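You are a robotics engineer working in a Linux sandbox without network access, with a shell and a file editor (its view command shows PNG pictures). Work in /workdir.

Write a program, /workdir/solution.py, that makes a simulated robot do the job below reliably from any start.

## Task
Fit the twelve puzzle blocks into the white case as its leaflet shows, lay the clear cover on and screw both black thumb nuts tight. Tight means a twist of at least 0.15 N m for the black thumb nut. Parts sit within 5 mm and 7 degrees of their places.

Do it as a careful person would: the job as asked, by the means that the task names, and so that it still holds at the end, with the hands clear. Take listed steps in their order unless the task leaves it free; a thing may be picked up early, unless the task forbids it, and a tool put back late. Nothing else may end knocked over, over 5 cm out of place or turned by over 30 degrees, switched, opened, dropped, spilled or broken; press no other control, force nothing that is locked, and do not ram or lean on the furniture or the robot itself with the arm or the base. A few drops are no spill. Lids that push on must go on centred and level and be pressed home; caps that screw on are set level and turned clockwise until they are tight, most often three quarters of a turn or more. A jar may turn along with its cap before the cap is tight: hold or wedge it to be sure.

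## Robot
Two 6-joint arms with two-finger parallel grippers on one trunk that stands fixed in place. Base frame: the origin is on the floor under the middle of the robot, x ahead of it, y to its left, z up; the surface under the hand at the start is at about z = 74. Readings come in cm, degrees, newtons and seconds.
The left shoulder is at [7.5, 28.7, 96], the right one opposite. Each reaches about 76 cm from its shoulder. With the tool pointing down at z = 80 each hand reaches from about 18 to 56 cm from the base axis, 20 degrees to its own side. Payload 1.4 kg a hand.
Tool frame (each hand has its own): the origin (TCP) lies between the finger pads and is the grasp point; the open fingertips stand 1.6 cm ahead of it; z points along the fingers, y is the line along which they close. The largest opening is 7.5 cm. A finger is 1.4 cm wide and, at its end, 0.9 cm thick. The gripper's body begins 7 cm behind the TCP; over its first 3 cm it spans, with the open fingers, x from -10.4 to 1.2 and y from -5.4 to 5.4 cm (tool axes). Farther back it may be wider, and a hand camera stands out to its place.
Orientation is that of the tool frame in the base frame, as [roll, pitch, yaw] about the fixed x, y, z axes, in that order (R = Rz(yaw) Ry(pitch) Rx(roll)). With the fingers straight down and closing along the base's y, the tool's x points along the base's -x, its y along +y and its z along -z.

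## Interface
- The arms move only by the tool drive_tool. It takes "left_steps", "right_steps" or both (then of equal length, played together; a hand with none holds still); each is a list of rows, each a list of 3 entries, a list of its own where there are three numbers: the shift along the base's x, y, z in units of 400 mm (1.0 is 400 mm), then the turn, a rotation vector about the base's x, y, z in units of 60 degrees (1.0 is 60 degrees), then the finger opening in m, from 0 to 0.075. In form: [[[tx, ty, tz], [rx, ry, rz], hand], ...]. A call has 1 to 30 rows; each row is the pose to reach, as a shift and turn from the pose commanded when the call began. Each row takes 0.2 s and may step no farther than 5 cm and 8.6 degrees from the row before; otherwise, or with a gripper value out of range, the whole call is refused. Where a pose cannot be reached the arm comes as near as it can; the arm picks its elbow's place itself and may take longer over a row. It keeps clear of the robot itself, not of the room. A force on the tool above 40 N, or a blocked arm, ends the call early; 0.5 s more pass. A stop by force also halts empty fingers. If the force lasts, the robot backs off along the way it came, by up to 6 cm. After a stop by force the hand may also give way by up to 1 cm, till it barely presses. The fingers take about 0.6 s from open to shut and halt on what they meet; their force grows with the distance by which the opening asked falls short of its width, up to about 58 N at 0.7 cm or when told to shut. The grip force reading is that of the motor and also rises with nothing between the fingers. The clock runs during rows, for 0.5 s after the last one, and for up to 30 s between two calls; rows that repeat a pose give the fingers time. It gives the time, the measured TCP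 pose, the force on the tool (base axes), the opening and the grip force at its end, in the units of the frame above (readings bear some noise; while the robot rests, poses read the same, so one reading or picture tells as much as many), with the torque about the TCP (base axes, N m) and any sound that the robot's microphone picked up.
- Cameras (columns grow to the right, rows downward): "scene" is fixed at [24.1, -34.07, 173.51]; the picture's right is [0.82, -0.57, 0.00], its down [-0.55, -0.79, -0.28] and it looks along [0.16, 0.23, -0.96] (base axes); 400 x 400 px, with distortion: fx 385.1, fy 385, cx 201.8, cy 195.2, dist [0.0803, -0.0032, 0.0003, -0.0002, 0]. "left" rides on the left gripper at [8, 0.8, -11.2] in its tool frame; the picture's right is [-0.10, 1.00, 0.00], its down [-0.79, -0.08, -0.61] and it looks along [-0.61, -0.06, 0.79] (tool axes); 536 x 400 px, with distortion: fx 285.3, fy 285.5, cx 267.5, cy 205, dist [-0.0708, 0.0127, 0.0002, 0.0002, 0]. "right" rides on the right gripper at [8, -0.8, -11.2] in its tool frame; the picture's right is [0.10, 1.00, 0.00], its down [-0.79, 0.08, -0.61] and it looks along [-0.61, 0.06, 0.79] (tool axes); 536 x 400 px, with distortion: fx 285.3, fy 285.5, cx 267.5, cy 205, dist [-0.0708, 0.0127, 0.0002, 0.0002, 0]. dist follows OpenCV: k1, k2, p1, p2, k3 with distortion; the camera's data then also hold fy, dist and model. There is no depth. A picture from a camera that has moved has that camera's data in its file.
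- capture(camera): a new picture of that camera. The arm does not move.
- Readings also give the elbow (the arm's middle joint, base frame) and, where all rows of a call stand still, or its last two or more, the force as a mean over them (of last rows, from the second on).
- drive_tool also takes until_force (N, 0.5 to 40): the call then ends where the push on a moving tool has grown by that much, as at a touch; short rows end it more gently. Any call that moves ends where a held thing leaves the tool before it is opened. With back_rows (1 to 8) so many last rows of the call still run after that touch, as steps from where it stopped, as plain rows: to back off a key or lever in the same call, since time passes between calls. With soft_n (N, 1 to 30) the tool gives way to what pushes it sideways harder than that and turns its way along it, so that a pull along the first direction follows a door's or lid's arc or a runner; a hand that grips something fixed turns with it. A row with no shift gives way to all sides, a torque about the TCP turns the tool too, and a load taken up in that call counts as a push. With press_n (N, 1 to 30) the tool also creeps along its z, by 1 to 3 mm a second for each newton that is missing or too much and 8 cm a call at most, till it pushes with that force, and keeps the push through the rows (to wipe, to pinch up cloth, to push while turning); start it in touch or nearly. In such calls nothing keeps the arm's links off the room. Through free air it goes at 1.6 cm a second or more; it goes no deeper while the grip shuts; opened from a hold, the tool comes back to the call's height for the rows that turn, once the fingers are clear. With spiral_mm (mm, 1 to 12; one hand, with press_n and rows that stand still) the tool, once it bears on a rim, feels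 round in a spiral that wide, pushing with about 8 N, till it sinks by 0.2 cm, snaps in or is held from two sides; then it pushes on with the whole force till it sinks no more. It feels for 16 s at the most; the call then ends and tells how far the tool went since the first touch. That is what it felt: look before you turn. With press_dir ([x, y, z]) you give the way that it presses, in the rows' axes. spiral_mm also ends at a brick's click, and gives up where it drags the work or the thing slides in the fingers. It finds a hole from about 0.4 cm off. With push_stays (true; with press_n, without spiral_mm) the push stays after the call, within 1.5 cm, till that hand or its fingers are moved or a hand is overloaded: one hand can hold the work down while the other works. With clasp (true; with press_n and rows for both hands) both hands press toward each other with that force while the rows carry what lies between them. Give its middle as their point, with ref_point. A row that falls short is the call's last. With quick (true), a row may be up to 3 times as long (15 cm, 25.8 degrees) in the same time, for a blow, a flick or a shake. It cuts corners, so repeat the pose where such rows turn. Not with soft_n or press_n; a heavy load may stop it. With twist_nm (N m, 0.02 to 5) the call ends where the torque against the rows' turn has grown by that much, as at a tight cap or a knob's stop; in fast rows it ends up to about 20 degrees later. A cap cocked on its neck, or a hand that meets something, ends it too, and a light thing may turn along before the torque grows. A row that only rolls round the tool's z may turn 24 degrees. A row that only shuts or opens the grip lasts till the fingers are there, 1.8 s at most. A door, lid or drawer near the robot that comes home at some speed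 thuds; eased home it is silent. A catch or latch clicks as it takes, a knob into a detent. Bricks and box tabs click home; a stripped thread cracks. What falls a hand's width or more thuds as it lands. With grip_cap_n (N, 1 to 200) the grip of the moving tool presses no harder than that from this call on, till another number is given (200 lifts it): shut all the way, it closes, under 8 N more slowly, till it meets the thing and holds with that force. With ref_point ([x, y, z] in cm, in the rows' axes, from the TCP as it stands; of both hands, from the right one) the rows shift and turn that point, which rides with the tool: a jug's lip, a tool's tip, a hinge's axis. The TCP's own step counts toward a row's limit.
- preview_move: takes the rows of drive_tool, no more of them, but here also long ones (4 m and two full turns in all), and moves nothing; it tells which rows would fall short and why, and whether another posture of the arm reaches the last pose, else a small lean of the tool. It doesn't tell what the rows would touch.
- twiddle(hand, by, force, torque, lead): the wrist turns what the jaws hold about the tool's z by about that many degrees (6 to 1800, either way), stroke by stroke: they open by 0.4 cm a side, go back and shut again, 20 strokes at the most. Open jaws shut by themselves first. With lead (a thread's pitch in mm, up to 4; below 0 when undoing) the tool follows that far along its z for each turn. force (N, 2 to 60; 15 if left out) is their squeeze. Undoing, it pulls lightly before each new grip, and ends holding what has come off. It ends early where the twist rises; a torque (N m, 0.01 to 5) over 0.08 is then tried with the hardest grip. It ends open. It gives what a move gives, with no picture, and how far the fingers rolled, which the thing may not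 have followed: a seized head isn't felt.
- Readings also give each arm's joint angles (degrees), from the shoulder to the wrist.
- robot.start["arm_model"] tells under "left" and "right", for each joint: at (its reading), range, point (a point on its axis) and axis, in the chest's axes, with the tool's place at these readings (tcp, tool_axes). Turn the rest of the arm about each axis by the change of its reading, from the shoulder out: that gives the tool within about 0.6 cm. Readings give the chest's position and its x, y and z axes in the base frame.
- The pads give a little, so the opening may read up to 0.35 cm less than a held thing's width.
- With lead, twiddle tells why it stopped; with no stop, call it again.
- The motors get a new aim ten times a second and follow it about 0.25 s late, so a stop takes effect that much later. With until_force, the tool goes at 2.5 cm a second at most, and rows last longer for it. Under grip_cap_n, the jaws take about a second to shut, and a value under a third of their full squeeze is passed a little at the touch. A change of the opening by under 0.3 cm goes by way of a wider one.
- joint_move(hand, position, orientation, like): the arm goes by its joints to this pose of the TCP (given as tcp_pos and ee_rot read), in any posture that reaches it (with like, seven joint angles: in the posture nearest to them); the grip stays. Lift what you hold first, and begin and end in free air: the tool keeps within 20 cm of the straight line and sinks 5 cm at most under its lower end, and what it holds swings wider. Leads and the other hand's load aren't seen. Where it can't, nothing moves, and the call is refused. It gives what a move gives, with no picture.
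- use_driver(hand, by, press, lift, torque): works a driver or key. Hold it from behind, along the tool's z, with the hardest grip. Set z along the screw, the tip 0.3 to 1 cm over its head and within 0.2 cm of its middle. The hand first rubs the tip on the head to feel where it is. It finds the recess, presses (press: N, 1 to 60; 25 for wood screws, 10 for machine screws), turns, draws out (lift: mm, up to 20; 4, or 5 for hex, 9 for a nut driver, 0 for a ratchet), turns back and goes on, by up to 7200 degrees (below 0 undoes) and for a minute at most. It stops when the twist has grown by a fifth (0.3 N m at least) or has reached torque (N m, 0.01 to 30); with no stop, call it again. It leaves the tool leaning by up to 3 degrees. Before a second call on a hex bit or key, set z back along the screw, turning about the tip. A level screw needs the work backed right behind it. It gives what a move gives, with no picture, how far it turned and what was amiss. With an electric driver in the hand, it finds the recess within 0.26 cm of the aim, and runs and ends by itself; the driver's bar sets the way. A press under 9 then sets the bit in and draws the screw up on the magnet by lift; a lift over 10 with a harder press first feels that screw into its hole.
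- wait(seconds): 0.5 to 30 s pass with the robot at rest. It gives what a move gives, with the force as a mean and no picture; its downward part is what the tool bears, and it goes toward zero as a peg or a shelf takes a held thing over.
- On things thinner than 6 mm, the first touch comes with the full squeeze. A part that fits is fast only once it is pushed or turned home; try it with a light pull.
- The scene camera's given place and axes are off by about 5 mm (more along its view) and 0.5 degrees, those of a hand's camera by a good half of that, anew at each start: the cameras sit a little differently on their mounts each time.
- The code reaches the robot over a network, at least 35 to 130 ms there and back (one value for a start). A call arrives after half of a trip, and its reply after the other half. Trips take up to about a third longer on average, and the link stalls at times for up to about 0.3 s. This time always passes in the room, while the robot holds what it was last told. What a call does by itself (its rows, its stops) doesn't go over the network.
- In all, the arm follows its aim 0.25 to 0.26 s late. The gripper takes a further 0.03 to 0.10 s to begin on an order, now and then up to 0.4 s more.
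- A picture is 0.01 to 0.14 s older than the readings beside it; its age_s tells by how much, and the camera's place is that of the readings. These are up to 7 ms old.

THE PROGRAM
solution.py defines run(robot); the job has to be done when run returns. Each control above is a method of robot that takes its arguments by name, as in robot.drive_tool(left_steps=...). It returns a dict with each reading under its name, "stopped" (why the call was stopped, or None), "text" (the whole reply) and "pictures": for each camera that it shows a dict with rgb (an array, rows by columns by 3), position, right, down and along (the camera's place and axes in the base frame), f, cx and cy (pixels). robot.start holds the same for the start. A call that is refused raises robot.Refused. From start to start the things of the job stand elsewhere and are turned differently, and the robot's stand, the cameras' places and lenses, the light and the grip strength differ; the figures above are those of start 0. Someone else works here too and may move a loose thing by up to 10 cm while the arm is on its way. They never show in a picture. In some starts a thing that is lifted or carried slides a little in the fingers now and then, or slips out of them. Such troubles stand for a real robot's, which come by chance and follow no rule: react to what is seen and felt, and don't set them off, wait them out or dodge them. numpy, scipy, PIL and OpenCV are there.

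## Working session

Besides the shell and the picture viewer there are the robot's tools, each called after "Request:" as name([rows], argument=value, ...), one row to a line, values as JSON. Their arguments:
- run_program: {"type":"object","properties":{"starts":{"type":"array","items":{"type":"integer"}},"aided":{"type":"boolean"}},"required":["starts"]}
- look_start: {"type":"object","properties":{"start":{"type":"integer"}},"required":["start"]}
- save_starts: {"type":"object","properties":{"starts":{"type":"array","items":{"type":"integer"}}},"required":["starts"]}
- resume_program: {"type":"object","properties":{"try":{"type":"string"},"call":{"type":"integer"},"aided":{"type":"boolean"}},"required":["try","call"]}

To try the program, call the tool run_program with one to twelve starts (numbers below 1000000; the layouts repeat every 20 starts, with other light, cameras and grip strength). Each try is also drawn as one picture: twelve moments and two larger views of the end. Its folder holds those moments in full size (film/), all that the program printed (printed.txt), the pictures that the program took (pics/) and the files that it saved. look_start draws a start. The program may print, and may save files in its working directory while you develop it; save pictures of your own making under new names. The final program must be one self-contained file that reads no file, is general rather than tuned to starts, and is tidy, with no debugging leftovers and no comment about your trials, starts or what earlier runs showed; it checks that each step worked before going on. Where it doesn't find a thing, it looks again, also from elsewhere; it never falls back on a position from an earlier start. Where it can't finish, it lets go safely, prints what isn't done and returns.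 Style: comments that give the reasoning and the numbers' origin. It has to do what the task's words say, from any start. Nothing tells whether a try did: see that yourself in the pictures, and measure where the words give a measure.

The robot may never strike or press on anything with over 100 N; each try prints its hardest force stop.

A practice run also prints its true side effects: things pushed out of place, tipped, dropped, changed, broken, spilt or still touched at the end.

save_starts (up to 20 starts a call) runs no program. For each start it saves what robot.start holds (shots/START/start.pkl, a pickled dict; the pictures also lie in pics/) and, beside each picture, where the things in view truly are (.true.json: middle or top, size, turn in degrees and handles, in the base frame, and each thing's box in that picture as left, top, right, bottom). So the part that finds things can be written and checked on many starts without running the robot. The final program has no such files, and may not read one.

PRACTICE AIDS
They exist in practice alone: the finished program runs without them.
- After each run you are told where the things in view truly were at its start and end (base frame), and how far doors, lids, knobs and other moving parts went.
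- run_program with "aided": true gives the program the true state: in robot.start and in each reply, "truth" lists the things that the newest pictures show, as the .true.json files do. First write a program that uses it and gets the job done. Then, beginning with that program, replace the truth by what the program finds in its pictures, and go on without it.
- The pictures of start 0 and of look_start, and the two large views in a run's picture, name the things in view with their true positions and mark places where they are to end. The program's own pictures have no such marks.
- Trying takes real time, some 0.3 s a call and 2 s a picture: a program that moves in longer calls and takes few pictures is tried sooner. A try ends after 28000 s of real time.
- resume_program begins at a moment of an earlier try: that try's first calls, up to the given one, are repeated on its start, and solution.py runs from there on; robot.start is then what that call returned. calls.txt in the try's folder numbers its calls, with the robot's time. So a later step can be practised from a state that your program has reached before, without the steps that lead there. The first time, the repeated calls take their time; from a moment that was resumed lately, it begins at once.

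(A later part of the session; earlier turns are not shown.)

```bash
cd /workdir; cat s/d_world.py
```

```text
# ------------------------------------------------------------------------ what is known, and how well

class Thing:
    def __init__(self, name, shape, slot):
        self.name, self.shape, self.slot = name, shape, slot
        self.local = None       # pose in the base frame or, while it is held, in the tool frame
        self.holder = None
        self.sure = False       # it was where expected in the last picture that should show it
        self.flat = True        # known to lie level on what carries it
        self.fallen = False     # it may have toppled, and has yet to be examined
        self.in_case = False

    @property
    def pose(self):
        return self.holder.pose @ self.local if self.holder else self.local


class World:
    """Kalman filter over the errors of both arms and the poses of all things."""

    def __init__(self, arms):
        self.arms = arms
        shapes = {**BLOCKS, 'case': CASE, 'cover': COVER, 'first nut': NUT, 'second nut': NUT}
        n = len(Arm.SPREAD)
        for i, arm in enumerate(arms):
            arm.slot = slice(i * n, (i + 1) * n)
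        self.things = {name: Thing(name, shape, slice(2 * n + 6 * i, 2 * n + 6 * i + 6))
                       for i, (name, shape) in enumerate(shapes.items())}
        self.case, self.cover = self.things['case'], self.things['cover']
        self.nuts = [thing for thing in self.things.values() if thing.shape is NUT]
        self.leaflet = self.bench = None
        self.P = np.diag(np.concatenate([Arm.SPREAD] * 2 + [np.zeros(6)] * len(shapes)) ** 2)

    def known(self):
        return [thing for thing in self.things.values() if thing.local is not None]

    def fixtures(self):
        if self.bench is None:
            return []
        leaning = pose(ry(LEAFLET_LEAN), 0)
        return [(LEAFLET, self.leaflet @ leaning), (NEXT_LEAFLET, self.bench @ leaning),
                (ROOM, self.bench)]

    def solids(self, without):
        """(shape, pose) of all that lies on the bench, but for some things."""
        return [(shape, thing.local) for thing in self.known() if thing not in without and not thing.holder
                for shape in ([COVER, COVER_PLATE] if thing.shape is COVER else [thing.shape])]

    def resting(self, thing, T):
        """A pose, raised or lowered till the thing rests on what is under it by more than 3 mm."""
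        points = apply(T, np.vstack([footprint(thing.shape), thing.shape.corners]))
        ground = np.full(len(points), TABLE)
        for shape, place in self.solids([thing]):
            if distance(place, T) < shape.radius + 11 * (thing is self.cover) + 6:
                local, (low, high) = apply(inverse(place), points)[:, None], shape.boxes.swapaxes(0, 1)
                over = ((local > low + 0.3) & (local < high - 0.3))[..., :2].all(2)
                ground = np.maximum(ground, (over * (place[2, 3] + high[:, 2])).max(1))
        return shifted(T, (ground - points[:, 2]).max() * UP)

    def change(self, x):
        for arm in self.arms:
            arm.errors += x[arm.slot]
        for thing in self.known():
            thing.local = nudged(thing.local, x[thing.slot])

    def reset(self, thing, local, shift, turn, flat=True):
        """Starts a thing afresh at a pose that is good to about that shift and turn."""
        thing.local, thing.flat = local, flat
        self.P[thing.slot], self.P[:, thing.slot] = 0, 0
        self.disturb(thing, shift, turn)

    def refind(self, thing, local):
        """Starts a thing afresh where a search has found it. Fallen or at the case, it may lean."""
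        if thing.holder:
            self.reset(thing, local, 0.2, 5, flat=False)
        elif thing is self.case:
            for other in self.loose():
                if other.in_case:
                    other.local = local @ inverse(thing.local) @ other.local
            thing.local = local
            self.disturb(thing, 3, 15)
        elif self.near_case(local[:3, 3]) or not thing.flat:
            self.reset(thing, local, 0.7, 10, flat=False)
            thing.fallen = isinstance(thing.shape, Block)
        else:
            self.reset(thing, local, 3, 15)

    def let_fall(self, thing, T):
        """Starts a thing afresh that has left the hand's control near a pose."""
        thing.holder, thing.sure, thing.fallen = None, False, True
        thing.in_case = self.near_case(T[:3, 3], 0)
        self.reset(thing, self.resting(thing, level(*T[:3, 3], heading(T))), 3, 20, flat=False)

    def put_in_case(self, thing, height, shift, turn, flat=False):
        """Starts a thing afresh, level at a height in the case, whose errors it then shares."""
        place = level(*thing.pose[:2, 3], TABLE + height, heading(thing.pose))
        thing.holder, thing.in_case = None, True
        self.reset(thing, place, 0, 0, flat)
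        link = self.carried(thing)
        self.P[thing.slot] = link @ self.P[self.case.slot]
        self.P[:, thing.slot] = self.P[:, self.case.slot] @ link.T
        self.disturb(thing, shift, turn)

    def screwed(self, nut, depth):
        """A nut has been turned by as much as takes it that far down, if it has followed."""
        nut.local = shifted(nut.local, -depth * UP)
        self.P[nut.slot, nut.slot][2, 2] += depth ** 2

    def carried(self, thing):
        """How a twist of the case moves a thing in it."""
        link = np.eye(6)
        link[:3, 3:] = np.cross((thing.local - self.case.local)[:3, 3], np.eye(3))
        return link

    def freedom(self, thing):
        """The ways in which a thing can move, as columns of twists over the whole state."""
        G = np.zeros((len(self.P), 6))
        G[thing.slot] = np.eye(6)
        if thing is self.case:
            for other in self.known():
                if other.in_case and not other.holder:
                    G[other.slot] = self.carried(other)
        return G * ([1, 1, 0, 0, 0, not thing.shape.is_round] if thing.flat else 1)

    def disturb(self, thing, shift, turn):
        G = self.freedom(thing) * np.repeat([shift, np.radians(turn)], 3)
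        self.P += G @ G.T

    def arm_moved(self, arm, q):
        """What the arm's error model misses stays the same only over some 15 degrees of travel."""
        kept = 0.9 * np.exp(-np.linalg.norm(q - arm.q_seen) / 15)
        arm.q_seen = q
        rest = slice(arm.slot.stop - 6, arm.slot.stop)
        arm.errors[-6:] *= kept
        self.P[rest] *= kept
        self.P[:, rest] *= kept
        self.P[rest, rest] += np.diag((1 - kept ** 2) * Arm.SPREAD[-6:] ** 2)

    def take_survey(self, views):
        """First goes by the things' patches of colour alone, which is good to a few pixels.

        Edges are far better, but with the arms still unknown they would be taken for one another.
        """
        for view in views:
            self.arm_moved(view.arm, view.q)
            fit = Fit(self, view)
            fit.take_finds(self.search(view, fit), rough=True)
            fit.commit()
        self.P *= 4
        for view in views:
            self.observe(view)

    def observe(self, view):
        """Takes in a picture by its edges, and searches it for things that are not in their places."""
        arm = view.arm
        self.arm_moved(arm, view.q)
        fit = Fit(self, view)
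        fit.follow_edges((8, 5, 3, 2))
        # When most things seem to have moved, it is the arm that is not where it was thought.
        missed = [thing for thing in fit.missed if thing.sure and not thing.holder]
        if len(missed) > max(1, len([thing for thing in fit.confirmed if not thing.holder])):
            self.P[arm.slot, arm.slot] += np.diag(0.3 * Arm.SPREAD) ** 2
            fit.confirmed, fit.missed, fit.x[:] = [], self.loose(), 0
            fit = self.try_finds(fit, self.search(view, fit), rough=True)
        found = self.search(view, fit)
        for thing in fit.missed:
            if thing.holder:
                found[thing] = self.search_in_hand(view, fit, thing)
        if found:
            fit = self.try_finds(fit, found)
        fit.commit()

    def try_finds(self, fit, found, rough=False):
        """The fit with those finds that the edges bear out."""
        P, before = self.P.copy(), {thing: (thing.local, thing.flat) for thing in self.things.values()}
        while True:
            trial = Fit(self, fit.view)
            trial.x[:] = fit.x
            trial.take_finds(found, rough)
            trial.follow_edges((10, 7, 5, 3, 2))
            wrong = [thing for thing in trial.fresh if thing not in trial.confirmed]
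            if not wrong:
                return trial
            self.P = P.copy()
            for thing, (local, flat) in before.items():
                thing.local, thing.flat = local, flat
            found = {thing: T for thing, T in found.items() if thing not in wrong}

    def loose(self):
        return [thing for thing in self.things.values() if not thing.holder]

    def near_case(self, point, beyond=3.0):
        return self.bench is not None and (
            np.abs(apply(inverse(self.case.local), point))[:2] < CASE.high[:2] + beyond).all()

    def within_bench(self, point):
        if self.bench is None:
            return 15 < point[0] < 85 and abs(point[1]) < 55
        x, y, _ = point - self.bench[:3, 3]
        return -38 < x < 17 and abs(y) < 40 and not (x > 1 and abs(point[1] - self.leaflet[1, 3]) < 20)

    def search(self, view, fit):
        """Looks all over a picture for unconfirmed things; gives a rough pose for each that is there."""
        camera, best = fit.camera(), {}
        # A thing that is trusted to be elsewhere needs a clear match, and is not sought in the case.
        wanted = {thing: 0.82 if fit.trusts(thing) else 0.55 if thing is self.case else 0.68
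                  for thing in self.loose() if thing not in fit.confirmed
                  and not (fit.trusts(thing) and (thing.in_case or thing.shape.colour > BLUE))}
        for colour in {thing.shape.colour for thing in wanted}:
            likeness = fit.unexplained(colour)
            shapes = list(dict.fromkeys(thing.shape for thing in self.loose()
                                        if thing.shape.colour == colour and thing not in fit.confirmed))
            if colour == WHITE:
                hits = [match(view, camera, likeness, shapes, np.array([38, 0, TABLE]), 24, 0.4)]
            else:
                # Part of the handle would pass for a nut, so black patches count only whole.
                hits = [match(view, camera, likeness, shapes, np.r_[middle[:2], TABLE + height], 2, 0.2)
                        for middle, area in blobs(view, camera, likeness > 0, TABLE + 1, colour == BLACK)
                        if 4 < area < 60 and self.within_bench(middle)
                        for height in ((0, FLOOR, BOSS) if self.near_case(middle) else (0,))]
            for score, shape, T in sorted(hits, key=lambda hit: -hit[0]):
                owners = [t for t in wanted if t.shape is shape and t not in best and score > wanted[t]]
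                if owners and all(distance(other, T) > 2.3 for other in best.values()):
                    best[min(owners, key=lambda t: 6 if t.local is None else distance(t.local, T))] = T
        return best

    def search_fallen(self, thing, sights):
        """The pose at which a thing best fills its patches in some (view, camera, likeness), or None.

        It may lie on top of others or lean on them, and a block may have toppled.
        """
        shape = thing.shape

        def score(T, transform=np.asarray):
            return sum(view.cover(transform(likeness), shape, inverse(camera) @ T)
                       for view, camera, likeness in sights)

        def placed(T, sight):
            # Whatever height it rests at, it has to stay on the same line of sight.
            return self.resting(thing, shifted(T, sight * (self.resting(thing, T) - T)[2, 3] / sight[2]))

        def refined(T, tries):
            def moved(twist):
                return self.resting(thing, nudged(T, twist))
            # An outline hardly shows a small lean, so each degree of it has to gain some pixels.
            return moved(climb(lambda twist: score(moved(twist)) - 300 * np.linalg.norm(twist[3:5]),
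                               np.zeros(6), [0.3, 0.3, 0, 0.1, 0.1, 0.1], tries))

        starts = []
        for stance in [level(0, 0, 0, yaw) @ stance for stance in shape.stances for yaw in (0, 180)]:
            hits = [(match(view, camera, likeness, [shape], middle - 1.5 * UP, 2.5, 0.2, stance)[2], camera)
                    for view, camera, likeness in sights
                    for middle, area in blobs(view, camera, likeness > 0, TABLE + 1.5, False)
                    if 3 < area < 60 and np.linalg.norm(middle - thing.local[:3, 3]) < 14]
            # Upright, it is also tried leaning each way by 25 degrees.
            for tilt in [(0, 0), *circle(0.44, 4)] if stance[2, 2] == 1 else [(0, 0)]:
                poses = [placed(nudged(T, np.r_[0, 0, 0, tilt, 0]), (camera - T)[:3, 3]) for T, camera in hits]
                starts += sorted(poses, key=score)[-1:]
        if not starts:
            return None
        better = [refined(T, 200) for T in sorted(starts, key=score)[-8:]]
        note('stances', [(round(lean(T)), round(score(T))) for T in sorted(better, key=score)])
        best = max((refined(T, 500) for T in sorted(better, key=score)[-3:]), key=score)
        note('fallen', thing.name, best[:3, 3], 'lean %.0f' % lean(best), best[:2, 2], score(best), score(best, np.abs))
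        return best if score(best) > max(0.6 * score(best, np.abs), 300) else None

    @staticmethod
    def search_in_hand(view, fit, thing):
        """A rough pose for a thing that has slid or swung between the pads."""
        likeness, to_camera = fit.unexplained(thing.shape.colour), inverse(view.arm.mount)

        def slid(slide):
            x, z, swing, turn = slide
            turned = shifted(thing.local @ level(0, 0, 0, turn), -TIP * UP)
            return pose(ry(swing), (x, 0, z + TIP)) @ turned

        return slid(climb(lambda slide: view.cover(likeness, thing.shape, to_camera @ slid(slide)),
                          np.zeros(4), [0.5, 0.3, 15, 8], 800))


class Fit:
    """The update of the filter by one picture: x is the change to the state, found by iterating."""

    def __init__(self, world, view):
        self.world, self.view, self.arm = world, view, view.arm
        self.x = np.zeros(len(world.P))
        self.confirmed, self.missed, self.fresh = [], [], []
        self.solution = None

    def tool(self, step=0):
        return self.arm.true_pose(self.view.q, self.arm.errors + self.x[self.arm.slot] + step)

    def camera(self):
        return self.tool() @ self.arm.mount

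    def in_camera(self, thing, camera):
        frame = self.arm.mount if thing.holder else camera
        return inverse(frame) @ nudged(thing.local, self.x[thing.slot])

    def bodies(self):
        """The things that may be in the picture, and their poses in the camera's frame."""
        camera, near = self.camera(), {}
        for thing in self.world.known():
            if thing.holder in (None, self.arm):
                T = self.in_camera(thing, camera)
                room = T[2, 3] + 2 * thing.shape.radius + 3 * (thing.shape is COVER) * thing.shape.radius
                if abs(T[0, 3]) < 1.1 * room and abs(T[1, 3]) < 0.8 * room and T[2, 3] < 65:
                    near[thing] = T
        return near

    def solve(self, near, body, place, normal, offset, weight, scale):
        """One Gauss-Newton step on offsets in the picture that are good to about scale pixels."""
        world, arm = self.world, self.arm
        tool = self.tool()
        camera = tool @ arm.mount
        g = self.view.gradients(place, normal) @ camera[:3, :3].T
        lever = place @ camera[:3, :3].T
        by_errors = np.array([gap(camera, self.tool(step) @ arm.mount) * 1e4
                              for step in np.eye(len(arm.errors)) * 1e-4]).T
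        J = np.zeros((len(g), len(self.x)))
        J[:, arm.slot] = -np.c_[g, np.cross(lever, g)] @ by_errors
        for i, (thing, T) in enumerate(near.items()):
            own = body == i
            axes = tool[:3, :3] if thing.holder else np.eye(3)
            moment = np.cross(lever[own] - camera[:3, :3] @ T[:3, 3], g[own])
            J[own, thing.slot] = np.c_[g[own] @ axes, moment @ axes]
            if thing.holder:
                J[own, arm.slot] = 0
        # Any thing may have been bumped or have slid in the fingers. Each is first allowed a jump;
        # that allowance then shrinks to the jump that the edges really ask for, mostly to nothing.
        G = np.hstack([world.freedom(thing) * np.repeat([1, 1 / thing.shape.radius], 3)
                       for thing in near])
        jump = np.full(len(near), 0.3)
        used = np.nonzero(J.any(0))[0]
        J, target, residual = J[:, used], offset + J @ self.x, offset
        for i in range(7):
            w = weight / (0.6 * scale) ** 2 / (1 + (residual / (scale * (0.8 if i < 2 else 0.4))) ** 2) ** 2
            H, spread = J.T @ (w[:, None] * J), np.repeat(jump ** 2, 6)
            P = world.P + (G * spread) @ G.T
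            gain = np.linalg.inv(np.eye(len(used)) + H @ P[np.ix_(used, used)])
            pull = gain @ (J.T @ (w * target))
            self.x = P[:, used] @ pull
            residual = target - J @ self.x[used]
            jump = np.sqrt(0.01 ** 2 + ((spread * (pull @ G[used])).reshape(-1, 6) ** 2).sum(1) / 2)
        self.solution = P - P[:, used] @ gain @ H @ P[used]
        return residual

    def trusts(self, thing):
        return thing in self.confirmed or thing.sure and thing not in self.missed

    def unexplained(self, colour):
        """The likeness to a colour, with the trusted things of that colour blanked out."""
        likeness = self.view.likeness(colour)
        likeness[self.view.silhouette([apply(T, hull) for thing, T in self.bodies().items()
                                       if thing.shape.colour == colour and self.trusts(thing)
                                       for hull in thing.shape.hulls], 3)] = 0
        return likeness

    def sight_of(self, thing):
        """(view, camera, likeness) for a thing, which others may hide or, by their colour, mimic."""
        likeness = self.view.likeness(thing.shape.colour)
        for other, T in self.bodies().items():
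            if other is not thing and (other.sure or other.in_case):
                hulls = other.shape.hulls[other is self.world.case:]        # its floor hides nothing
                alike = other.shape.colour == thing.shape.colour
                over = self.view.silhouette([apply(T, hull) for hull in hulls], 2 * alike)
                likeness[over] = likeness[over].clip(0, not alike)
        return self.view, self.camera(), likeness

    def take_finds(self, found, rough=False):
        """Brings the state to where a search has found things. Rough: rather by moving the arm."""
        world, camera, again = self.world, self.camera(), {}
        for thing, T in found.items():
            if not thing.holder:
                like = -90 if thing.local is None else heading(thing.local)
                turn = like - heading(T)
                T = T @ level(0, 0, 0, turn if thing.shape.is_round else
                              turn - wrap(turn, thing.shape.period))
                again[thing] = inverse(camera) @ T
            if not (rough and thing.local is not None and distance(T, thing.local) < 10
                    and angle_between(T, thing.local) < 30):
                self.fresh.append(thing)
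                world.refind(thing, T)
                self.x[thing.slot] = 0
        if not rough or not again:
            return
        # The corners of each find are drawn to the pixels at which they were found.
        corners = [np.repeat(grid(*np.c_[t.shape.low, t.shape.high]).reshape(-1, 3), 2, 0) for t in again]
        goal = np.vstack([self.view.project(apply(T, c)) for T, c in zip(again.values(), corners)])
        body, normal = np.repeat(np.arange(len(again)), 16), np.tile(np.eye(2), (8 * len(again), 1))
        for scale in 80, 30, 15, 15:
            camera = self.camera()
            near = {thing: self.in_camera(thing, camera) for thing in again}
            place = np.vstack([apply(T, c) for T, c in zip(near.values(), corners)])
            offset = ((goal - self.view.project(place)) * normal).sum(1)
            self.solve(near, body, place, normal, offset, np.full(len(body), (scale / 15) ** 2), scale)

    def follow_edges(self, reaches):
        """Fits all edges, seeking ever nearer, and sorts the things into confirmed and missed."""
        self.missed = []
        for reach in reaches:
            near = self.bodies()
            if not near:
                return
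            camera = self.camera()
            edges = Edges(self.view, [(thing.shape, T) for thing, T in near.items()],
                          [(shape, inverse(camera) @ T) for shape, T in self.world.fixtures()[:2]],
                          camera[2, :3], reach)
            if not len(edges.body):
                return
            data = edges.body, edges.place, edges.normal, edges.offset
            residual = self.solve(near, *data, edges.weight, reach)
        good = (edges.weight > 0) & (np.abs(residual) < 1.5)
        self.confirmed = []
        note_support = self.support = {}
        for i, thing in enumerate(near):
            own = (edges.body == i) & edges.telling
            if own.sum() >= 10:
                note_support[thing] = good[own].mean(), own.sum()
                expected = thing not in self.fresh and (thing.sure or thing.holder or thing.in_case)
                needed = 0.6 if expected or thing is self.world.case else 0.75
                (self.confirmed if good[own].mean() > needed else self.missed).append(thing)
        doubtful = [i for i, thing in enumerate(near) if thing not in self.confirmed]
        weight = edges.weight * ~np.isin(edges.body, doubtful)
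        if weight.any():
            edges.offset[:] = residual
            self.solve(near, *data, weight, reach)
        else:
            self.x[:], self.solution = 0, None

    def commit(self):
        world = self.world
        if self.solution is not None:
            world.P = (self.solution + self.solution.T) / 2
            world.change(self.x)
        for thing in self.confirmed:
            thing.sure = True
        for thing in self.missed:
            thing.sure = False
        for thing in self.fresh:
            thing.in_case = (thing is not world.case and not thing.holder
                             and world.near_case(thing.local[:3, 3], 0))
```

```bash
cd /workdir; cat s/e_arm.py
```

```text
# ---------------------------------------------------------------------------------------- arms

# Friction holds a joint up to 0.4 degrees off its aim and lets go with a jump, so small corrections
# only hunt. But a landing repeats to about 0.5 mm if all joints come from the same side, and if it
# comes down at 2 mm a row; it then ends 3.3 mm high. All this was measured in free air.
WIND_UP = np.array([0.5, -1, -1.5, 1, 0.7, 0.7])
USUAL_LEAD = np.array([0, 0, -0.33, 0, 0, 0])


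class Trouble(Exception):
    """A step did not work out as planned. Its weight is how many of the step's tries that uses up."""
    weight = 1


class Stopped(Trouble):
    """The robot ended a move early. That may have been a knock, which is not to be repeated often."""
    weight = 4


class Lost(Trouble):
    """A thing was sought all over the bench in vain."""
    weight = 8


class Arm:
    """One arm: its readings, what it was last told, and how far the readings are from the truth."""

    # Spread of the errors: each joint's zero, the sag of the links under their weight, the pose of
    # the shoulder and of the gripper, and last what these miss in the present posture.
    SPREAD = np.r_[[3.0] * 6, [0.7] * 4, [0.3] * 3, [0.007] * 3, [0.25] * 3, [0.005] * 3,
                   [0.06] * 3, [0.002] * 3]

    def __init__(self, robot, side):
        self.robot, self.side = robot, side
        self.errors = np.zeros(len(self.SPREAD))
        self.slot = self.bench_blueness = None
        self.read(robot.start)
        self.q_seen, self.commanded, self.lead = self.q, self.read_pose, USUAL_LEAD
        self.aimed_opening = float(np.clip(self.opening, 0, 7.5))
        camera = read_camera(robot.capture(camera=side)['pictures'][side])
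        self.mount = self.told_mount = inverse(self.read_pose) @ camera

    def read(self, reply):
        roll, pitch, yaw = reply[self.side + '_ee_rot']
        self.read_pose = pose(rz(yaw) @ ry(pitch) @ rx(roll), reply[self.side + '_tcp_pos'])
        self.q = backward(self.side, self.read_pose)
        self.opening = reply[self.side + '_grip_width']
        self.force = np.array(reply[self.side + '_ft_force'])
        self.moment = np.array(reply[self.side + '_moment'])

    def adapt_to(self, views):
        """Finds how the camera sits on the hand, and how the bench looks in its colour cast."""
        self.mount = fit_mount(views, self.told_mount)
        bench = grid(np.arange(33, 53), np.arange(-26, 27), [TABLE])[:, :, 0]
        samples = []
        for view in views:
            view.hide_hand()
            camera = self.true_pose(view.q, self.errors) @ self.mount
            pixels = view.project(apply(inverse(camera), bench))
            samples.append(sample(view.blueness(), pixels)[view.labels_at(pixels) == BENCH])
        # The case, the cover and the leaflet are all bluer than the bench.
        self.bench_blueness = np.percentile(np.concatenate(samples), 30)

    @staticmethod
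    def joint_errors(q, errors):
        upper, fore, wrist = np.sin(link_angles(q))
        return errors[:6] + [0, errors[6] * upper + errors[7] * fore, errors[8] * fore,
                             errors[9] * wrist, 0, 0]

    def mountings(self, errors):
        """The errors of the chain's foot and of its end, as poses to multiply it with."""
        shoulder = pose(np.eye(3), SHOULDERS[self.side])
        return nudged(shoulder, errors[10:16]) @ inverse(shoulder), nudged(np.eye(4), errors[16:22])

    def true_pose(self, q, errors):
        foot, end = self.mountings(errors)
        return nudged(foot @ forward(self.side, q + self.joint_errors(q, errors)) @ end, errors[22:])

    @property
    def pose(self):
        return self.true_pose(self.q, self.errors)

    def joints_for(self, T):
        """The joint readings at which the tool is truly at T."""
        foot, end = self.mountings(self.errors)
        true = backward(self.side, inverse(foot) @ nudged(T, -self.errors[22:]) @ inverse(end))
        return true - self.joint_errors(true - self.errors[:6], self.errors)

    def picture(self):
        return View(self.robot.capture(camera=self.side)['pictures'][self.side], self)

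    @property
    def aim(self):
        return backward(self.side, self.commanded)

    def play(self, aims, opening=None, **options):
        """Commands a list of joint angles, a row each."""
        if min(map(joint_margin, aims)) < min(0, joint_margin(self.aim) - 0.1):
            raise Trouble('the %s arm does not reach that far' % self.side)
        if opening is not None:
            self.aimed_opening = float(np.clip(opening, 0, 7.5))
        poses = [self.commanded]
        for q in aims:
            start, twist = poses[-1], gap(poses[-1], forward(self.side, q))
            # A row may step 5 cm and 8.6 degrees at most.
            n = int(max(np.linalg.norm(twist[:3]) / 4.8, np.degrees(np.linalg.norm(twist[3:])) / 8.3)) + 1
            poses += [nudged(start, twist * (k + 1) / n) for k in range(n)]
        while len(poses) > 1:
            # A rotation vector tells the way round only for less than half a turn.
            turned = np.cumsum([angle_between(a, b) for a, b in zip(poses, poses[1:31])])
            steps = [gap(self.commanded, T) for T in poses[1:1 + np.sum(turned < 175)]]
            rows = [[(step[:3] / 40).tolist(), (np.degrees(step[3:]) / 60).tolist(),
                     self.aimed_opening / 100] for step in steps]
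            try:
                reply = self.robot.drive_tool(**{self.side + '_steps': rows}, **options)
            except self.robot.Refused as refusal:
                raise Trouble('a move was refused (%s)' % refusal) from refusal
            self.read(reply)
            poses = poses[len(rows):]
            self.commanded = poses[0]
            stopped = reply['stopped'] or ('out of reach' if 'out of reach' in reply['text'] else None)
            if stopped:
                self.commanded = self.read_pose
                raise Stopped('the %s arm did not get there (%s)' % (self.side, stopped))

    def follow(self, path, opening=None, **options):
        """Drives through joint angles, and rests at the last."""
        self.play([*path, path[-1]], opening, **options)

    def line_to(self, T, step=1.0, start=None):
        """Joint readings that take the tool to T along a straight line, step cm apart."""
        start = self.pose if start is None else start
        twist = gap(start, T)
        n = int(max(np.linalg.norm(twist[:3]), np.degrees(np.linalg.norm(twist[3:])) / 3) / step) + 1
        return [self.joints_for(nudged(start, twist * (k + 1) / n)) for k in range(n)]

    def slide(self, T, step):
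        self.follow(self.line_to(T, step))

    def swing(self, T, opening=None):
        self.follow(joint_line(self.side, self.q, self.joints_for(T)), opening)

    def land(self, T):
        """Comes down the last centimetre to a pose in free air, and learns from what it misses."""
        top = shifted(nudged(T, self.lead), UP)
        q = self.joints_for(top)
        self.follow([q + WIND_UP] * 3 + [q] + self.line_to(shifted(top, -UP), 0.2, top))
        self.lead = self.lead + 0.6 * gap(self.pose, T)

    def lower(self, T, step=0.2):
        """Goes on from a landing, with the joints kept as taut as they are."""
        self.follow(self.line_to(nudged(T, self.lead), step, self.true_pose(self.aim, self.errors)))

    def shake(self, radius):
        """Circles and twists about its aim, to free what has caught on an edge."""
        T = self.true_pose(self.aim, self.errors)
        self.follow([self.joints_for(nudged(T, size * radius * np.array(
            [np.cos(k), np.sin(k), 0, 0, 0, 0.1 * np.sin(0.6 * k)])))
            for k, size in enumerate(np.interp(range(20), (0, 3, 12, 19), (0.4, 1, 1, 0)))])

    def turn(self, path, twist):
        """Follows a path; True if it was ended by the twist growing that much."""
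        try:
            self.follow(path, twist_nm=twist)
        except Stopped as stop:
            if 'torque' in str(stop):
                return True
            raise
        return False

    def miss(self, T, points):
        """How far sideways some points on the tool are from where they would be at T."""
        return np.linalg.norm((apply(T, points) - apply(self.pose, points))[:, :2], axis=1).max()

    def grip(self, opening):
        self.play([self.aim], opening)
```

```bash
cd /workdir; cat s/f_plan.py
```

```text
# ------------------------------------------------------------------------------------ planning

def hand_points(opening):
    """Points over the hand in the tool frame, each with the room that it needs round it.

    The fingers are taken 1.4 cm wide and 0.7 cm thick at least, which is what they feel like.
    From 1 cm above the tip, their sloping backs catch on things 1.1 cm sooner than it looks.
    """
    points = []
    for z in TIP, 1.25, 0.9, 0.55, 0.1, -0.4, -1, -2, -3, -4, -5, -6:
        back, thickness = (np.interp(-z, -FINGER[:, 0], FINGER[:, i]) for i in (1, 3))
        back = min(back - 1.2 * (z < 0.6), -0.7)
        for x in np.linspace(back, 0.7, 7 if -1 < z < 0.6 else 4):
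            points += [[x, s * (opening / 2 + y), z, 0.15 * max(0, -z - 1)]
                       for s in (-1, 1) for y in (0, max(thickness, 0.7))]
    palm = grid(np.linspace(-10.4, 1.2, 5), np.linspace(-5.4, 5.4, 5), [-7, -10], [0.7])
    # The camera's housing was felt out against the bench; it is given 0.8 cm more.
    camera = [[8.5, -1.5, -12.3, 2.5], [8.5, 1.5, -12.3, 2.5], [4, 0, -13, 3]]
    motor = [[-4.4, 0, -13, 5.5], [-4.4, 0, -17, 5.5]]
    return np.vstack([points, palm.reshape(-1, 4), camera, motor])


HAND_SHUT = hand_points(0)
HAND_GROWTH = hand_points(1) - HAND_SHUT


PARKED_HAND = Shape(BLACK, [[[-11, -6, -30], [11, 6, 2]]])
# The robot keeps its hands off its own trunk: mostly behind x = 9, and never ahead of x = 15.
TRUNK = Shape(WHITE, [[[-20, -40, 0], [9, 40, 22]]])


def parking(arm, bench):
    """Out of the other arm's way. The rack leaves less room on the left than there is on the right."""
    y = -38 if arm.side == 'right' else 24 if bench is None else np.clip(bench[1, 3] + 35, 24, 42)
    return pose(rz(bearing([22, y] - SHOULDERS[arm.side][:2])) @ DOWN, (22, y, 97))


class Obstacles:
    """Everything that an arm has to keep clear of, but for some things."""

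    def __init__(self, world, arm, without=()):
        other = world.arms[arm is world.arms[0]]
        self.bodies = world.fixtures() + world.solids(without) + [
            (PARKED_HAND, parking(other, world.bench)), (TRUNK, level(0, 0, TABLE))]
        self.inverses = [inverse(T) for _, T in self.bodies]
        self.middles = np.array([T[:3, 3] for _, T in self.bodies])
        self.radii = np.array([shape.radius + np.abs([shape.low[2], shape.high[2]]).max()
                               for shape, _ in self.bodies])

    def room(self, points, needed=0, most=2.0):
        """The least distance from some points to any obstacle, up to most."""
        needed = np.broadcast_to(needed, len(points))
        near = np.linalg.norm(points[:, None] - self.middles, axis=2) - needed[:, None] \
            < self.radii + most
        for i in np.nonzero(near.any(0))[0]:
            local = apply(self.inverses[i], points[near[:, i]])
            most = min(most, (self.bodies[i][0].distances(local) - needed[near[:, i]]).min())
        return most

    def clearance(self, arm, q, tool, opening, load=None):
        """Room left round an arm in a pose. A load is a set of points in the tool frame."""
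        hand = HAND_SHUT + opening * HAND_GROWTH
        elbow, pitch, yaw = joint_points(arm.side, q + arm.errors[:6])
        points = np.vstack([apply(tool, hand[:, :3]), np.linspace(elbow, pitch, 5), yaw])
        needed = np.r_[hand[:, 3], [5.0] * 6]
        if load is not None:
            points, needed = np.vstack([points, apply(tool, load)]), np.r_[needed, np.zeros(len(load))]
        return min(self.room(points, needed), (points[:, 2] - needed).min() - TABLE)

    def lowest(self, arm, tool, opening):
        """How far above a tool pose the fingers have to stay, to open without touching anything."""
        q, height = backward(arm.side, tool), 0
        while height < 3:
            lack = 0.08 - self.clearance(arm, q, shifted(tool, height * UP), opening)
            if lack < 0.005:
                break
            height += max(lack, 0.1)
        return height

    def route(self, arm, goal, opening, load):
        """Joint readings for a way to a tool pose that keeps 1.5 cm of room, or None.

        Ways are grown from both ends till they meet: first up, then back, and then at random.
        """
        points = None if load is None else apply(load.local, surface_points(load.shape))
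        ends = [(arm.q, arm.pose), (arm.joints_for(goal), goal)]
        # Near either end the room can be no more than it is there.
        rooms = [self.clearance(arm, q, T, opening, points) - 0.15 for q, T in ends]

        def free(q):
            T = arm.true_pose(q, arm.errors)
            needed = min(1.5, *(room + 0.1 * distance(T, end) for room, (_, end) in zip(rooms, ends)))
            return self.clearance(arm, q, T, opening, points) >= needed

        def passable(a, b):
            checks = np.linspace(a, b, 2 * len(joint_line(arm.side, a, b)))[1:]
            return all(map(free, [*checks[3::5], *checks]))

        def straightened(corners):
            path = []
            while len(corners) > 1:
                k = next((k for k in range(len(corners) - 1, 1, -1) if passable(corners[0], corners[k])), 1)
                path += joint_line(arm.side, corners[0], corners[k])
                corners = corners[k:]
            return path

        if joint_margin(ends[1][0]) < 1 or rooms[1] < -0.4:
            return None
        if passable(arm.q, ends[1][0]):
            return joint_line(arm.side, arm.q, ends[1][0])
        trees, random = [[[q]] for q, _ in ends], np.random.default_rng(int(abs(arm.q.sum()) * 1e3))
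        for k in range(800):
            tree, other = trees[k % 2], trees[1 - k % 2]
            way = tree[-1 if k < 10 else random.integers(len(tree))]
            T = arm.true_pose(way[-1], arm.errors)
            back = unit((SHOULDERS[arm.side] - T[:3, 3]) * [1, 1, 0])
            step = np.r_[2.5 * UP if k < 4 else 5 * back if k < 10 else 2 * back + UP, 0, 0, 0]
            q = arm.joints_for(nudged(T, step + (k >= 10) * random.normal(0, [3, 3, 2, 0.1, 0.1, 0.4])))
            if joint_margin(q) > 2 and passable(way[-1], q):
                tree.append(way + [q])
                for rest in sorted(other, key=lambda rest: np.linalg.norm(rest[-1] - q))[:3]:
                    if passable(q, rest[-1]):
                        return straightened((tree[-1] + rest[::-1])[::-1 if k % 2 else 1])
        return None


class Grasp:
    """A way to hold a thing: the tool's pose in the thing's frame, and the width between the pads."""

    def __init__(self, shape, middle, width, yaw, tilt, depth, cost):
        R = rz(yaw) @ ry(-tilt) @ DOWN
        # The pads are to meet the thing round that middle, with their lowest corner at that depth.
        corner = R @ [0.57 * np.sign(tilt), 0, TIP]
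        sideways = (R @ [-0.15, 0, TIP - 0.3])[:2]
        self.tool = pose(R, [*(middle - sideways), shape.high[2] - depth - corner[2]])
        self.width, self.yaw, self.tilt, self.depth = width, yaw, tilt, depth
        self.cost = cost + (tilt / 25) ** 2
        self.opening, self.release = min(width + 1.4, 7.5), width + 0.5

    def holds(self, opening):
        """The pads give, so the opening reads up to 0.35 cm under the width."""
        return self.width - 0.6 < opening < self.width + 0.3

    def clears(self, block):
        return all(block.distances(apply(self.tool, (HAND_SHUT + w * HAND_GROWTH)[:, :3])).min() > 0.12
                   for w in (self.width + 0.3, self.opening))


TILTS = (0, 12, -12, -24, 22, 32, 42, 52)       # leaning the fingers outward adds 20 cm of reach


def bite(tilt):
    """How deep the fingers go down a block: little, as they cannot follow it into a full case."""
    return np.clip(0.7 + (abs(tilt) - 12) / 60, 0.7, 1.2)


def block_grasps(block):
    """Grasps across every straight run of cells."""
    for yaw in 0, 90, 180, 270:
        turn = rz(yaw)[:2, :2]
        cells = np.round(block.cells @ turn, 2)         # x along the pads, y from pad to pad
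        runs = set()
        for x, y in cells:
            line = set(cells[cells[:, 0] == x, 1])
            low = high = y
            while round(low - CELL, 2) in line:
                low = round(low - CELL, 2)
            while round(high + CELL, 2) in line:
                high = round(high + CELL, 2)
            runs.add((x, low, high))
        for x, low, high in sorted(runs):
            width = high - low + CELL - 0.1
            for shift, tilt in itertools.product((0, -0.3, 0.3), TILTS if width < 7 else ()):
                off_centre = abs(x + shift - cells[:, 0].mean())
                yield Grasp(block, turn @ [x + shift, (low + high) / 2], width, yaw, tilt, bite(tilt),
                            0.25 * off_centre ** 2 + abs(shift) + 0.3 * (width > 6))


@functools.cache
def grasps_for(shape):
    if isinstance(shape, Block):
        return [grasp for grasp in block_grasps(shape) if grasp.clears(shape)]
    if shape is NUT:
        return [Grasp(NUT, np.zeros(2), NUT_WIDTH, yaw, tilt, 0.9, 0)
                for yaw in range(0, 360, 15) for tilt in TILTS]
    return [Grasp(COVER, np.zeros(2), 4.4 if yaw % 180 else 1.4, yaw, tilt, 1.4, 0)
            for yaw in (0, 90, 180, 270) for tilt in TILTS]


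@functools.cache
def overturning_grasps(block):
    """Grasps from a block's underside that lean enough for the hand to swing it onto a side."""
    grasps = [copy.copy(grasp) for grasp in grasps_for(block) if not -20 < grasp.tilt < 40]
    for grasp in grasps:
        grasp.tool = pose(np.diag([1, 1, -1]), BLOCK_HEIGHT * UP) @ grasp.tool @ np.diag([1, -1, 1, 1])
    return grasps


def joint_strain(q):
    """What speaks against a posture. A nearly straight elbow has no reach left to correct with."""
    if joint_margin(q) < 3 or q[2] < 29:
        return np.inf
    return (max(0, 20 - joint_margin(q)) / 12) ** 2 + (max(0, 43 - q[2]) / 6) ** 2


def strain(arm, tool):
    """What speaks against working at a tool pose and above it; infinite if it is out of reach."""
    rear = (apply(tool, HAND_SHUT[:, :3])[:, 0] - HAND_SHUT[:, 3]).min()
    return (max(joint_strain(arm.joints_for(shifted(tool, up * UP))) for up in (0, 4.5))
            + (max(0, 15.5 - rear) / 2) ** 2)


def least_strain(arm, tool):
    """A quick guess at the strain that errs on the low side."""
    return joint_strain(arm.joints_for(tool))


def cheapest(options, guess, cost, limit=np.inf):
    """The least cost under a limit and its option, or (limit, None). Guesses must be low."""
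    best = None
    for bound, option in sorted(((guess(*option), option) for option in options), key=lambda pair: pair[0]):
        if bound >= limit:
            break
        found = cost(*option)
        if found < limit:
            limit, best = found, option
    return limit, best


def leaving(thing, spot):
    """The tool's pose for leaving a held thing at a spot on the bench.

    One that was taken askew is levelled only as far as the hand stays off the bench. It then falls flat.
    """
    tool, bulk = spot @ inverse(thing.local), HAND_SHUT[HAND_SHUT[:, 2] < -6.5]
    while (apply(tool, bulk[:, :3])[:, 2] - bulk[:, 3]).min() < TABLE + 0.1 and lean(tool) < 170:
        tool = nudged(tool, np.r_[0, 0, 0, 0.03 * unit(np.cross(UP, tool[:3, 2]))])
        tool = shifted(tool, (TABLE - apply(tool @ thing.local, thing.shape.corners)[:, 2].min()) * UP)
    return tool


class Planner:
    """Chooses the arm and the grasp for a thing, and a stop on the bench if one grasp will not do."""

    def __init__(self, world, thing, failed=(), without=()):
        self.world, self.thing, self.failed = world, thing, failed
        self.obstacles = {arm: Obstacles(world, arm, [thing, *without]) for arm in world.arms}
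        grasps = overturning_grasps if lean(thing.pose) > 125 else grasps_for
        self.holds = list(itertools.product(world.arms, grasps(thing.shape)))

    @staticmethod
    def guess(arm, grasp, T):
        return grasp.cost / 2 + least_strain(arm, T @ grasp.tool)

    def on_bench(self, arm, grasp, T):
        """Cost of taking or leaving the thing at a pose."""
        tool = T @ grasp.tool
        room = self.obstacles[arm].clearance(arm, backward(arm.side, tool), tool, grasp.opening)
        if room < 0.2:
            return np.inf
        return (grasp.cost / 2 + strain(arm, tool) + (max(0, 0.7 - room) / 0.4) ** 2
                + self.distrust(arm, grasp))

    def distrust(self, arm, grasp):
        """Holds like those that led to trouble are tried last."""
        return sum(0.7 + 0.7 * (other.tilt == grasp.tilt) + (other is grasp)
                   for thing, hand, other in self.failed
                   if thing is self.thing and hand is arm and other.yaw == grasp.yaw)

    def in_case(self, arm, grasp, T):
        """Cost of leaving the thing at a pose. The less it has to drop, the better."""
        tool = T @ grasp.tool
        height = self.obstacles[arm].lowest(arm, tool, grasp.release)
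        if height > 1.25:
            return np.inf
        # A leaning hand sees the case at a flat angle.
        return grasp.cost / 2 + strain(arm, tool) + 1.5 * height ** 2 + (max(grasp.tilt, 0) / 18) ** 2

    def few_best(self, poses, cost):
        """(cost, arm, grasp) of the ten best holds that differ in arm, heading or tilt."""
        groups = {}
        for (arm, grasp), T in itertools.product(self.holds, poses):
            groups.setdefault((arm, grasp.yaw, grasp.tilt), []).append((arm, grasp, T))
        best = []
        for group in sorted(groups.values(), key=lambda group: group[0][1].tilt ** 2):
            found, option = cheapest(group, self.guess, cost, best[9][0] if len(best) > 9 else np.inf)
            if option:
                best = sorted(best + [(found, *option[:2])], key=lambda entry: entry[0])[:10]
        return best

    def room_at(self, T):
        """Room round the thing if it lay at a pose."""
        return self.obstacles[self.world.arms[0]].room(apply(T, footprint(self.thing.shape) + 0.6 * UP))

    def stops(self):
        """Free poses on the front part of the bench."""
        spots = grid(np.arange(-28, -6, 3), np.arange(-28, 29, 3.5), [0]).reshape(-1, 3)
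        poses = [level(*spot, yaw) for spot in apply(self.world.bench, spots) for yaw in range(0, 360, 30)]
        return [T for T in poses if self.room_at(T) > 1]

    def next_move(self, goals):
        """(arm, grasp, where to, whether that is a goal), or None if the thing cannot be taken."""
        here = self.thing.local
        least, move = cheapest(
            [(*hold, goal) for hold in self.holds for goal in goals],
            lambda arm, grasp, T: self.guess(arm, grasp, here) + self.guess(arm, grasp, T),
            lambda arm, grasp, T: self.on_bench(arm, grasp, here) + self.in_case(arm, grasp, T))
        if least < 3.5:
            return *move, True
        first, second = self.few_best([here], self.on_bench), self.few_best(goals, self.in_case)

        def via(T, cost):
            legs = [cheapest(holds, lambda known, arm, grasp: known + self.guess(arm, grasp, T),
                             lambda known, arm, grasp: known + cost(arm, grasp, T))
                    for holds in (first, second)]
            # The first leg needs no precision, so it counts for less. Where no second leg is to
            # be had, a stop near the case is still a step forward.
            return (2 + 0.5 * legs[0][0] + min(legs[1][0], 50 + distance(T, goals[0]))
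                    + distance(T, here) / 100), legs[0][1]

        _, stop = cheapest([(T,) for T in self.stops()], lambda T: via(T, self.guess)[0],
                           lambda T: via(T, self.on_bench)[0] - 0.3, least)
        if stop:
            return *via(stop[0], self.on_bench)[1][1:], stop[0], False
        return move and (*move, True)

    def any_hold(self, T):
        """(arm, grasp) to take the thing with if it lay at a pose, or None."""
        return cheapest(self.holds, lambda *hold: self.guess(*hold, T),
                        lambda *hold: self.on_bench(*hold, T))[1]

    def any_drag(self):
        """(arm, tool pose, shift) to draw a block along with the shut fingertips, or None.

        They bear on the far edge of a cell: any nearer, and the bench's friction would tip it over.
        """
        block, here = self.thing.shape, self.thing.local
        if not isinstance(block, Block) or self.thing.in_case:
            return None
        cells, options = apply(here, np.c_[block.cells, np.full(5, BLOCK_HEIGHT - 0.7)]), []
        for arm, turn, tilt, length, cell in itertools.product(
                self.world.arms, (0, 15, -15, 30, -30, 60, -60, 90, -90), (12, 32, 40, 44, 48, 52),
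                (3.5, 7), cells):
            yaw = bearing(cell - SHOULDERS[arm.side]) + turn
            R, ahead = tool_at(0, 0, 0, yaw, tilt)[:3, :3], rz(yaw)[:, 0]
            options.append((arm, pose(R, cell + 1.1 * ahead - R @ [0.57, 0, TIP]), -length * ahead))

        def guess(arm, tool, way):
            off_centre = (tool[:3, 3] - cells.mean(0)) @ tool[:3, 1]
            return (least_strain(arm, tool) + off_centre ** 2 / 2 + ((180 - lean(tool)) / 35) ** 2
                    + 5 / np.linalg.norm(way))

        def cost(arm, tool, way):
            end = shifted(here, way)
            for share in 1, 0.5, 0:
                T = shifted(tool, share * way)
                if (self.obstacles[arm].clearance(arm, backward(arm.side, T), T, 0) < 0.15
                        or share and self.room_at(shifted(here, share * way)) < 0.2):
                    return np.inf
            if end[0, 3] < self.world.bench[0, 3] - 30:
                return np.inf
            # Where no one drag is enough, the one that brings it nearest is a step forward.
            hold = self.any_hold(end)
            return (guess(arm, tool, way) + strain(arm, tool) / 2 + strain(arm, shifted(tool, way)) / 2
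                    + (min(self.on_bench(*hold, end), 10) / 2 if hold else
                       np.linalg.norm(end[:3, 3] - SHOULDERS[arm.side])))

        return cheapest(options, guess, cost)[1]

    def any_roll(self):
        """(arm, tool pose, shift) to roll a block that stands on a side onto its underside, or None.

        Pushed from behind it would only slide. So the edge of the shut fingertips presses 3 mm
        into its highest spot, 4 mm from the bevel, and draws that over and down.
        """
        block, here = self.thing.shape, self.thing.local
        ahead = unit(here[:3, 2] * [-1, -1, 0])
        way = 2 * ahead - 0.5 * UP
        faces = np.array([point[:2] for point, _ in block.sides])
        spots = apply(here, np.array([[*point, CHAMFER + 0.4] for point in (*faces, *block.outline)]))
        highest = np.nonzero(spots[:, 2] > spots[:, 2].max() - 0.25)[0]
        options = []
        for arm, yaw, tilt, spot in itertools.product(
                self.world.arms, bearing(ahead) + np.arange(0, 360, 45), (0, 15, 30, 45), spots[highest[:3]]):
            R = tool_at(0, 0, 0, yaw, tilt)[:3, :3]
            corners = finger_sections(0)[:, 0].reshape(-1, 3) @ R.T
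            rank = corners @ (UP + 0.3 * ahead)
            options.append((arm, pose(R, spot - 0.3 * UP - corners[rank < rank.min() + 0.02].mean(0)), way))

        def guess(arm, tool, way):
            # The block swings up behind the fingers, so these had better not lean back over it.
            return (least_strain(arm, tool) + ((180 - lean(tool)) / 25) ** 2 + abs(np.sin(np.radians(
                2 * (heading(tool) - bearing(ahead))))) + 3 * max(0, tool[:3, 2] @ ahead) + max(0, tool[:3, 0] @ ahead))

        def cost(arm, tool, way):
            room = min(self.obstacles[arm].clearance(arm, backward(arm.side, T), T, 0)
                       for T in (tool, shifted(tool, way)))
            return guess(arm, tool, way) + strain(arm, tool) + 4 * max(0, 0.2 - room) if room > -0.5 else np.inf

        return cheapest(options, guess, cost)[1]

    def resting_place(self, arm, shun=None):
        """A free pose on the bench for the thing as an arm is holding it, away from another thing."""
        here = self.thing.pose

        def guess(T):
            return (least_strain(arm, leaving(self.thing, T)) + distance(T, here) / 20
                    + angle_between(T, here) / 120)

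        def cost(T):
            tool = leaving(self.thing, T)
            room = self.obstacles[arm].clearance(arm, backward(arm.side, tool), tool, arm.opening + 1)
            return np.inf if room < -0.2 else guess(T) + strain(arm, tool) + 3 * max(0, 0.5 - room) ** 0.5

        _, best = cheapest([(T,) for T in self.stops() if not shun or distance(T, shun.local) > 22],
                           guess, cost)
        if best is None:
            raise Trouble('there is no place to put down the %s' % self.thing.name)
        return best[0]

    def strokes(self):
        """The arm, the grasp and the falling headings, 8 degrees apart, for turning a nut."""
        options = []
        for arm, tilt in itertools.product(self.world.arms, (0, 8, 16)):
            grasp = Grasp(NUT, np.zeros(2), NUT_WIDTH, 0, tilt, 0.9, 0)
            middle = self.thing.local[:3, 3]
            yaws = bearing(middle - SHOULDERS[arm.side]) + np.arange(96, -97, -8)
            costs = np.array([self.on_bench(arm, grasp, level(*middle, yaw)) for yaw in yaws])
            for n, first in itertools.product((21, 16, 11, 8), range(len(yaws))):
                if first + n <= len(yaws):
                    options.append((costs[first:first + n].max() + 42 / n + tilt / 10,
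                                    arm, grasp, yaws[first:first + n]))
        cost, *best = min(options, key=lambda option: option[0])
        if cost == np.inf:
            raise Trouble('the %s cannot be turned where it is' % self.thing.name)
        return best
```

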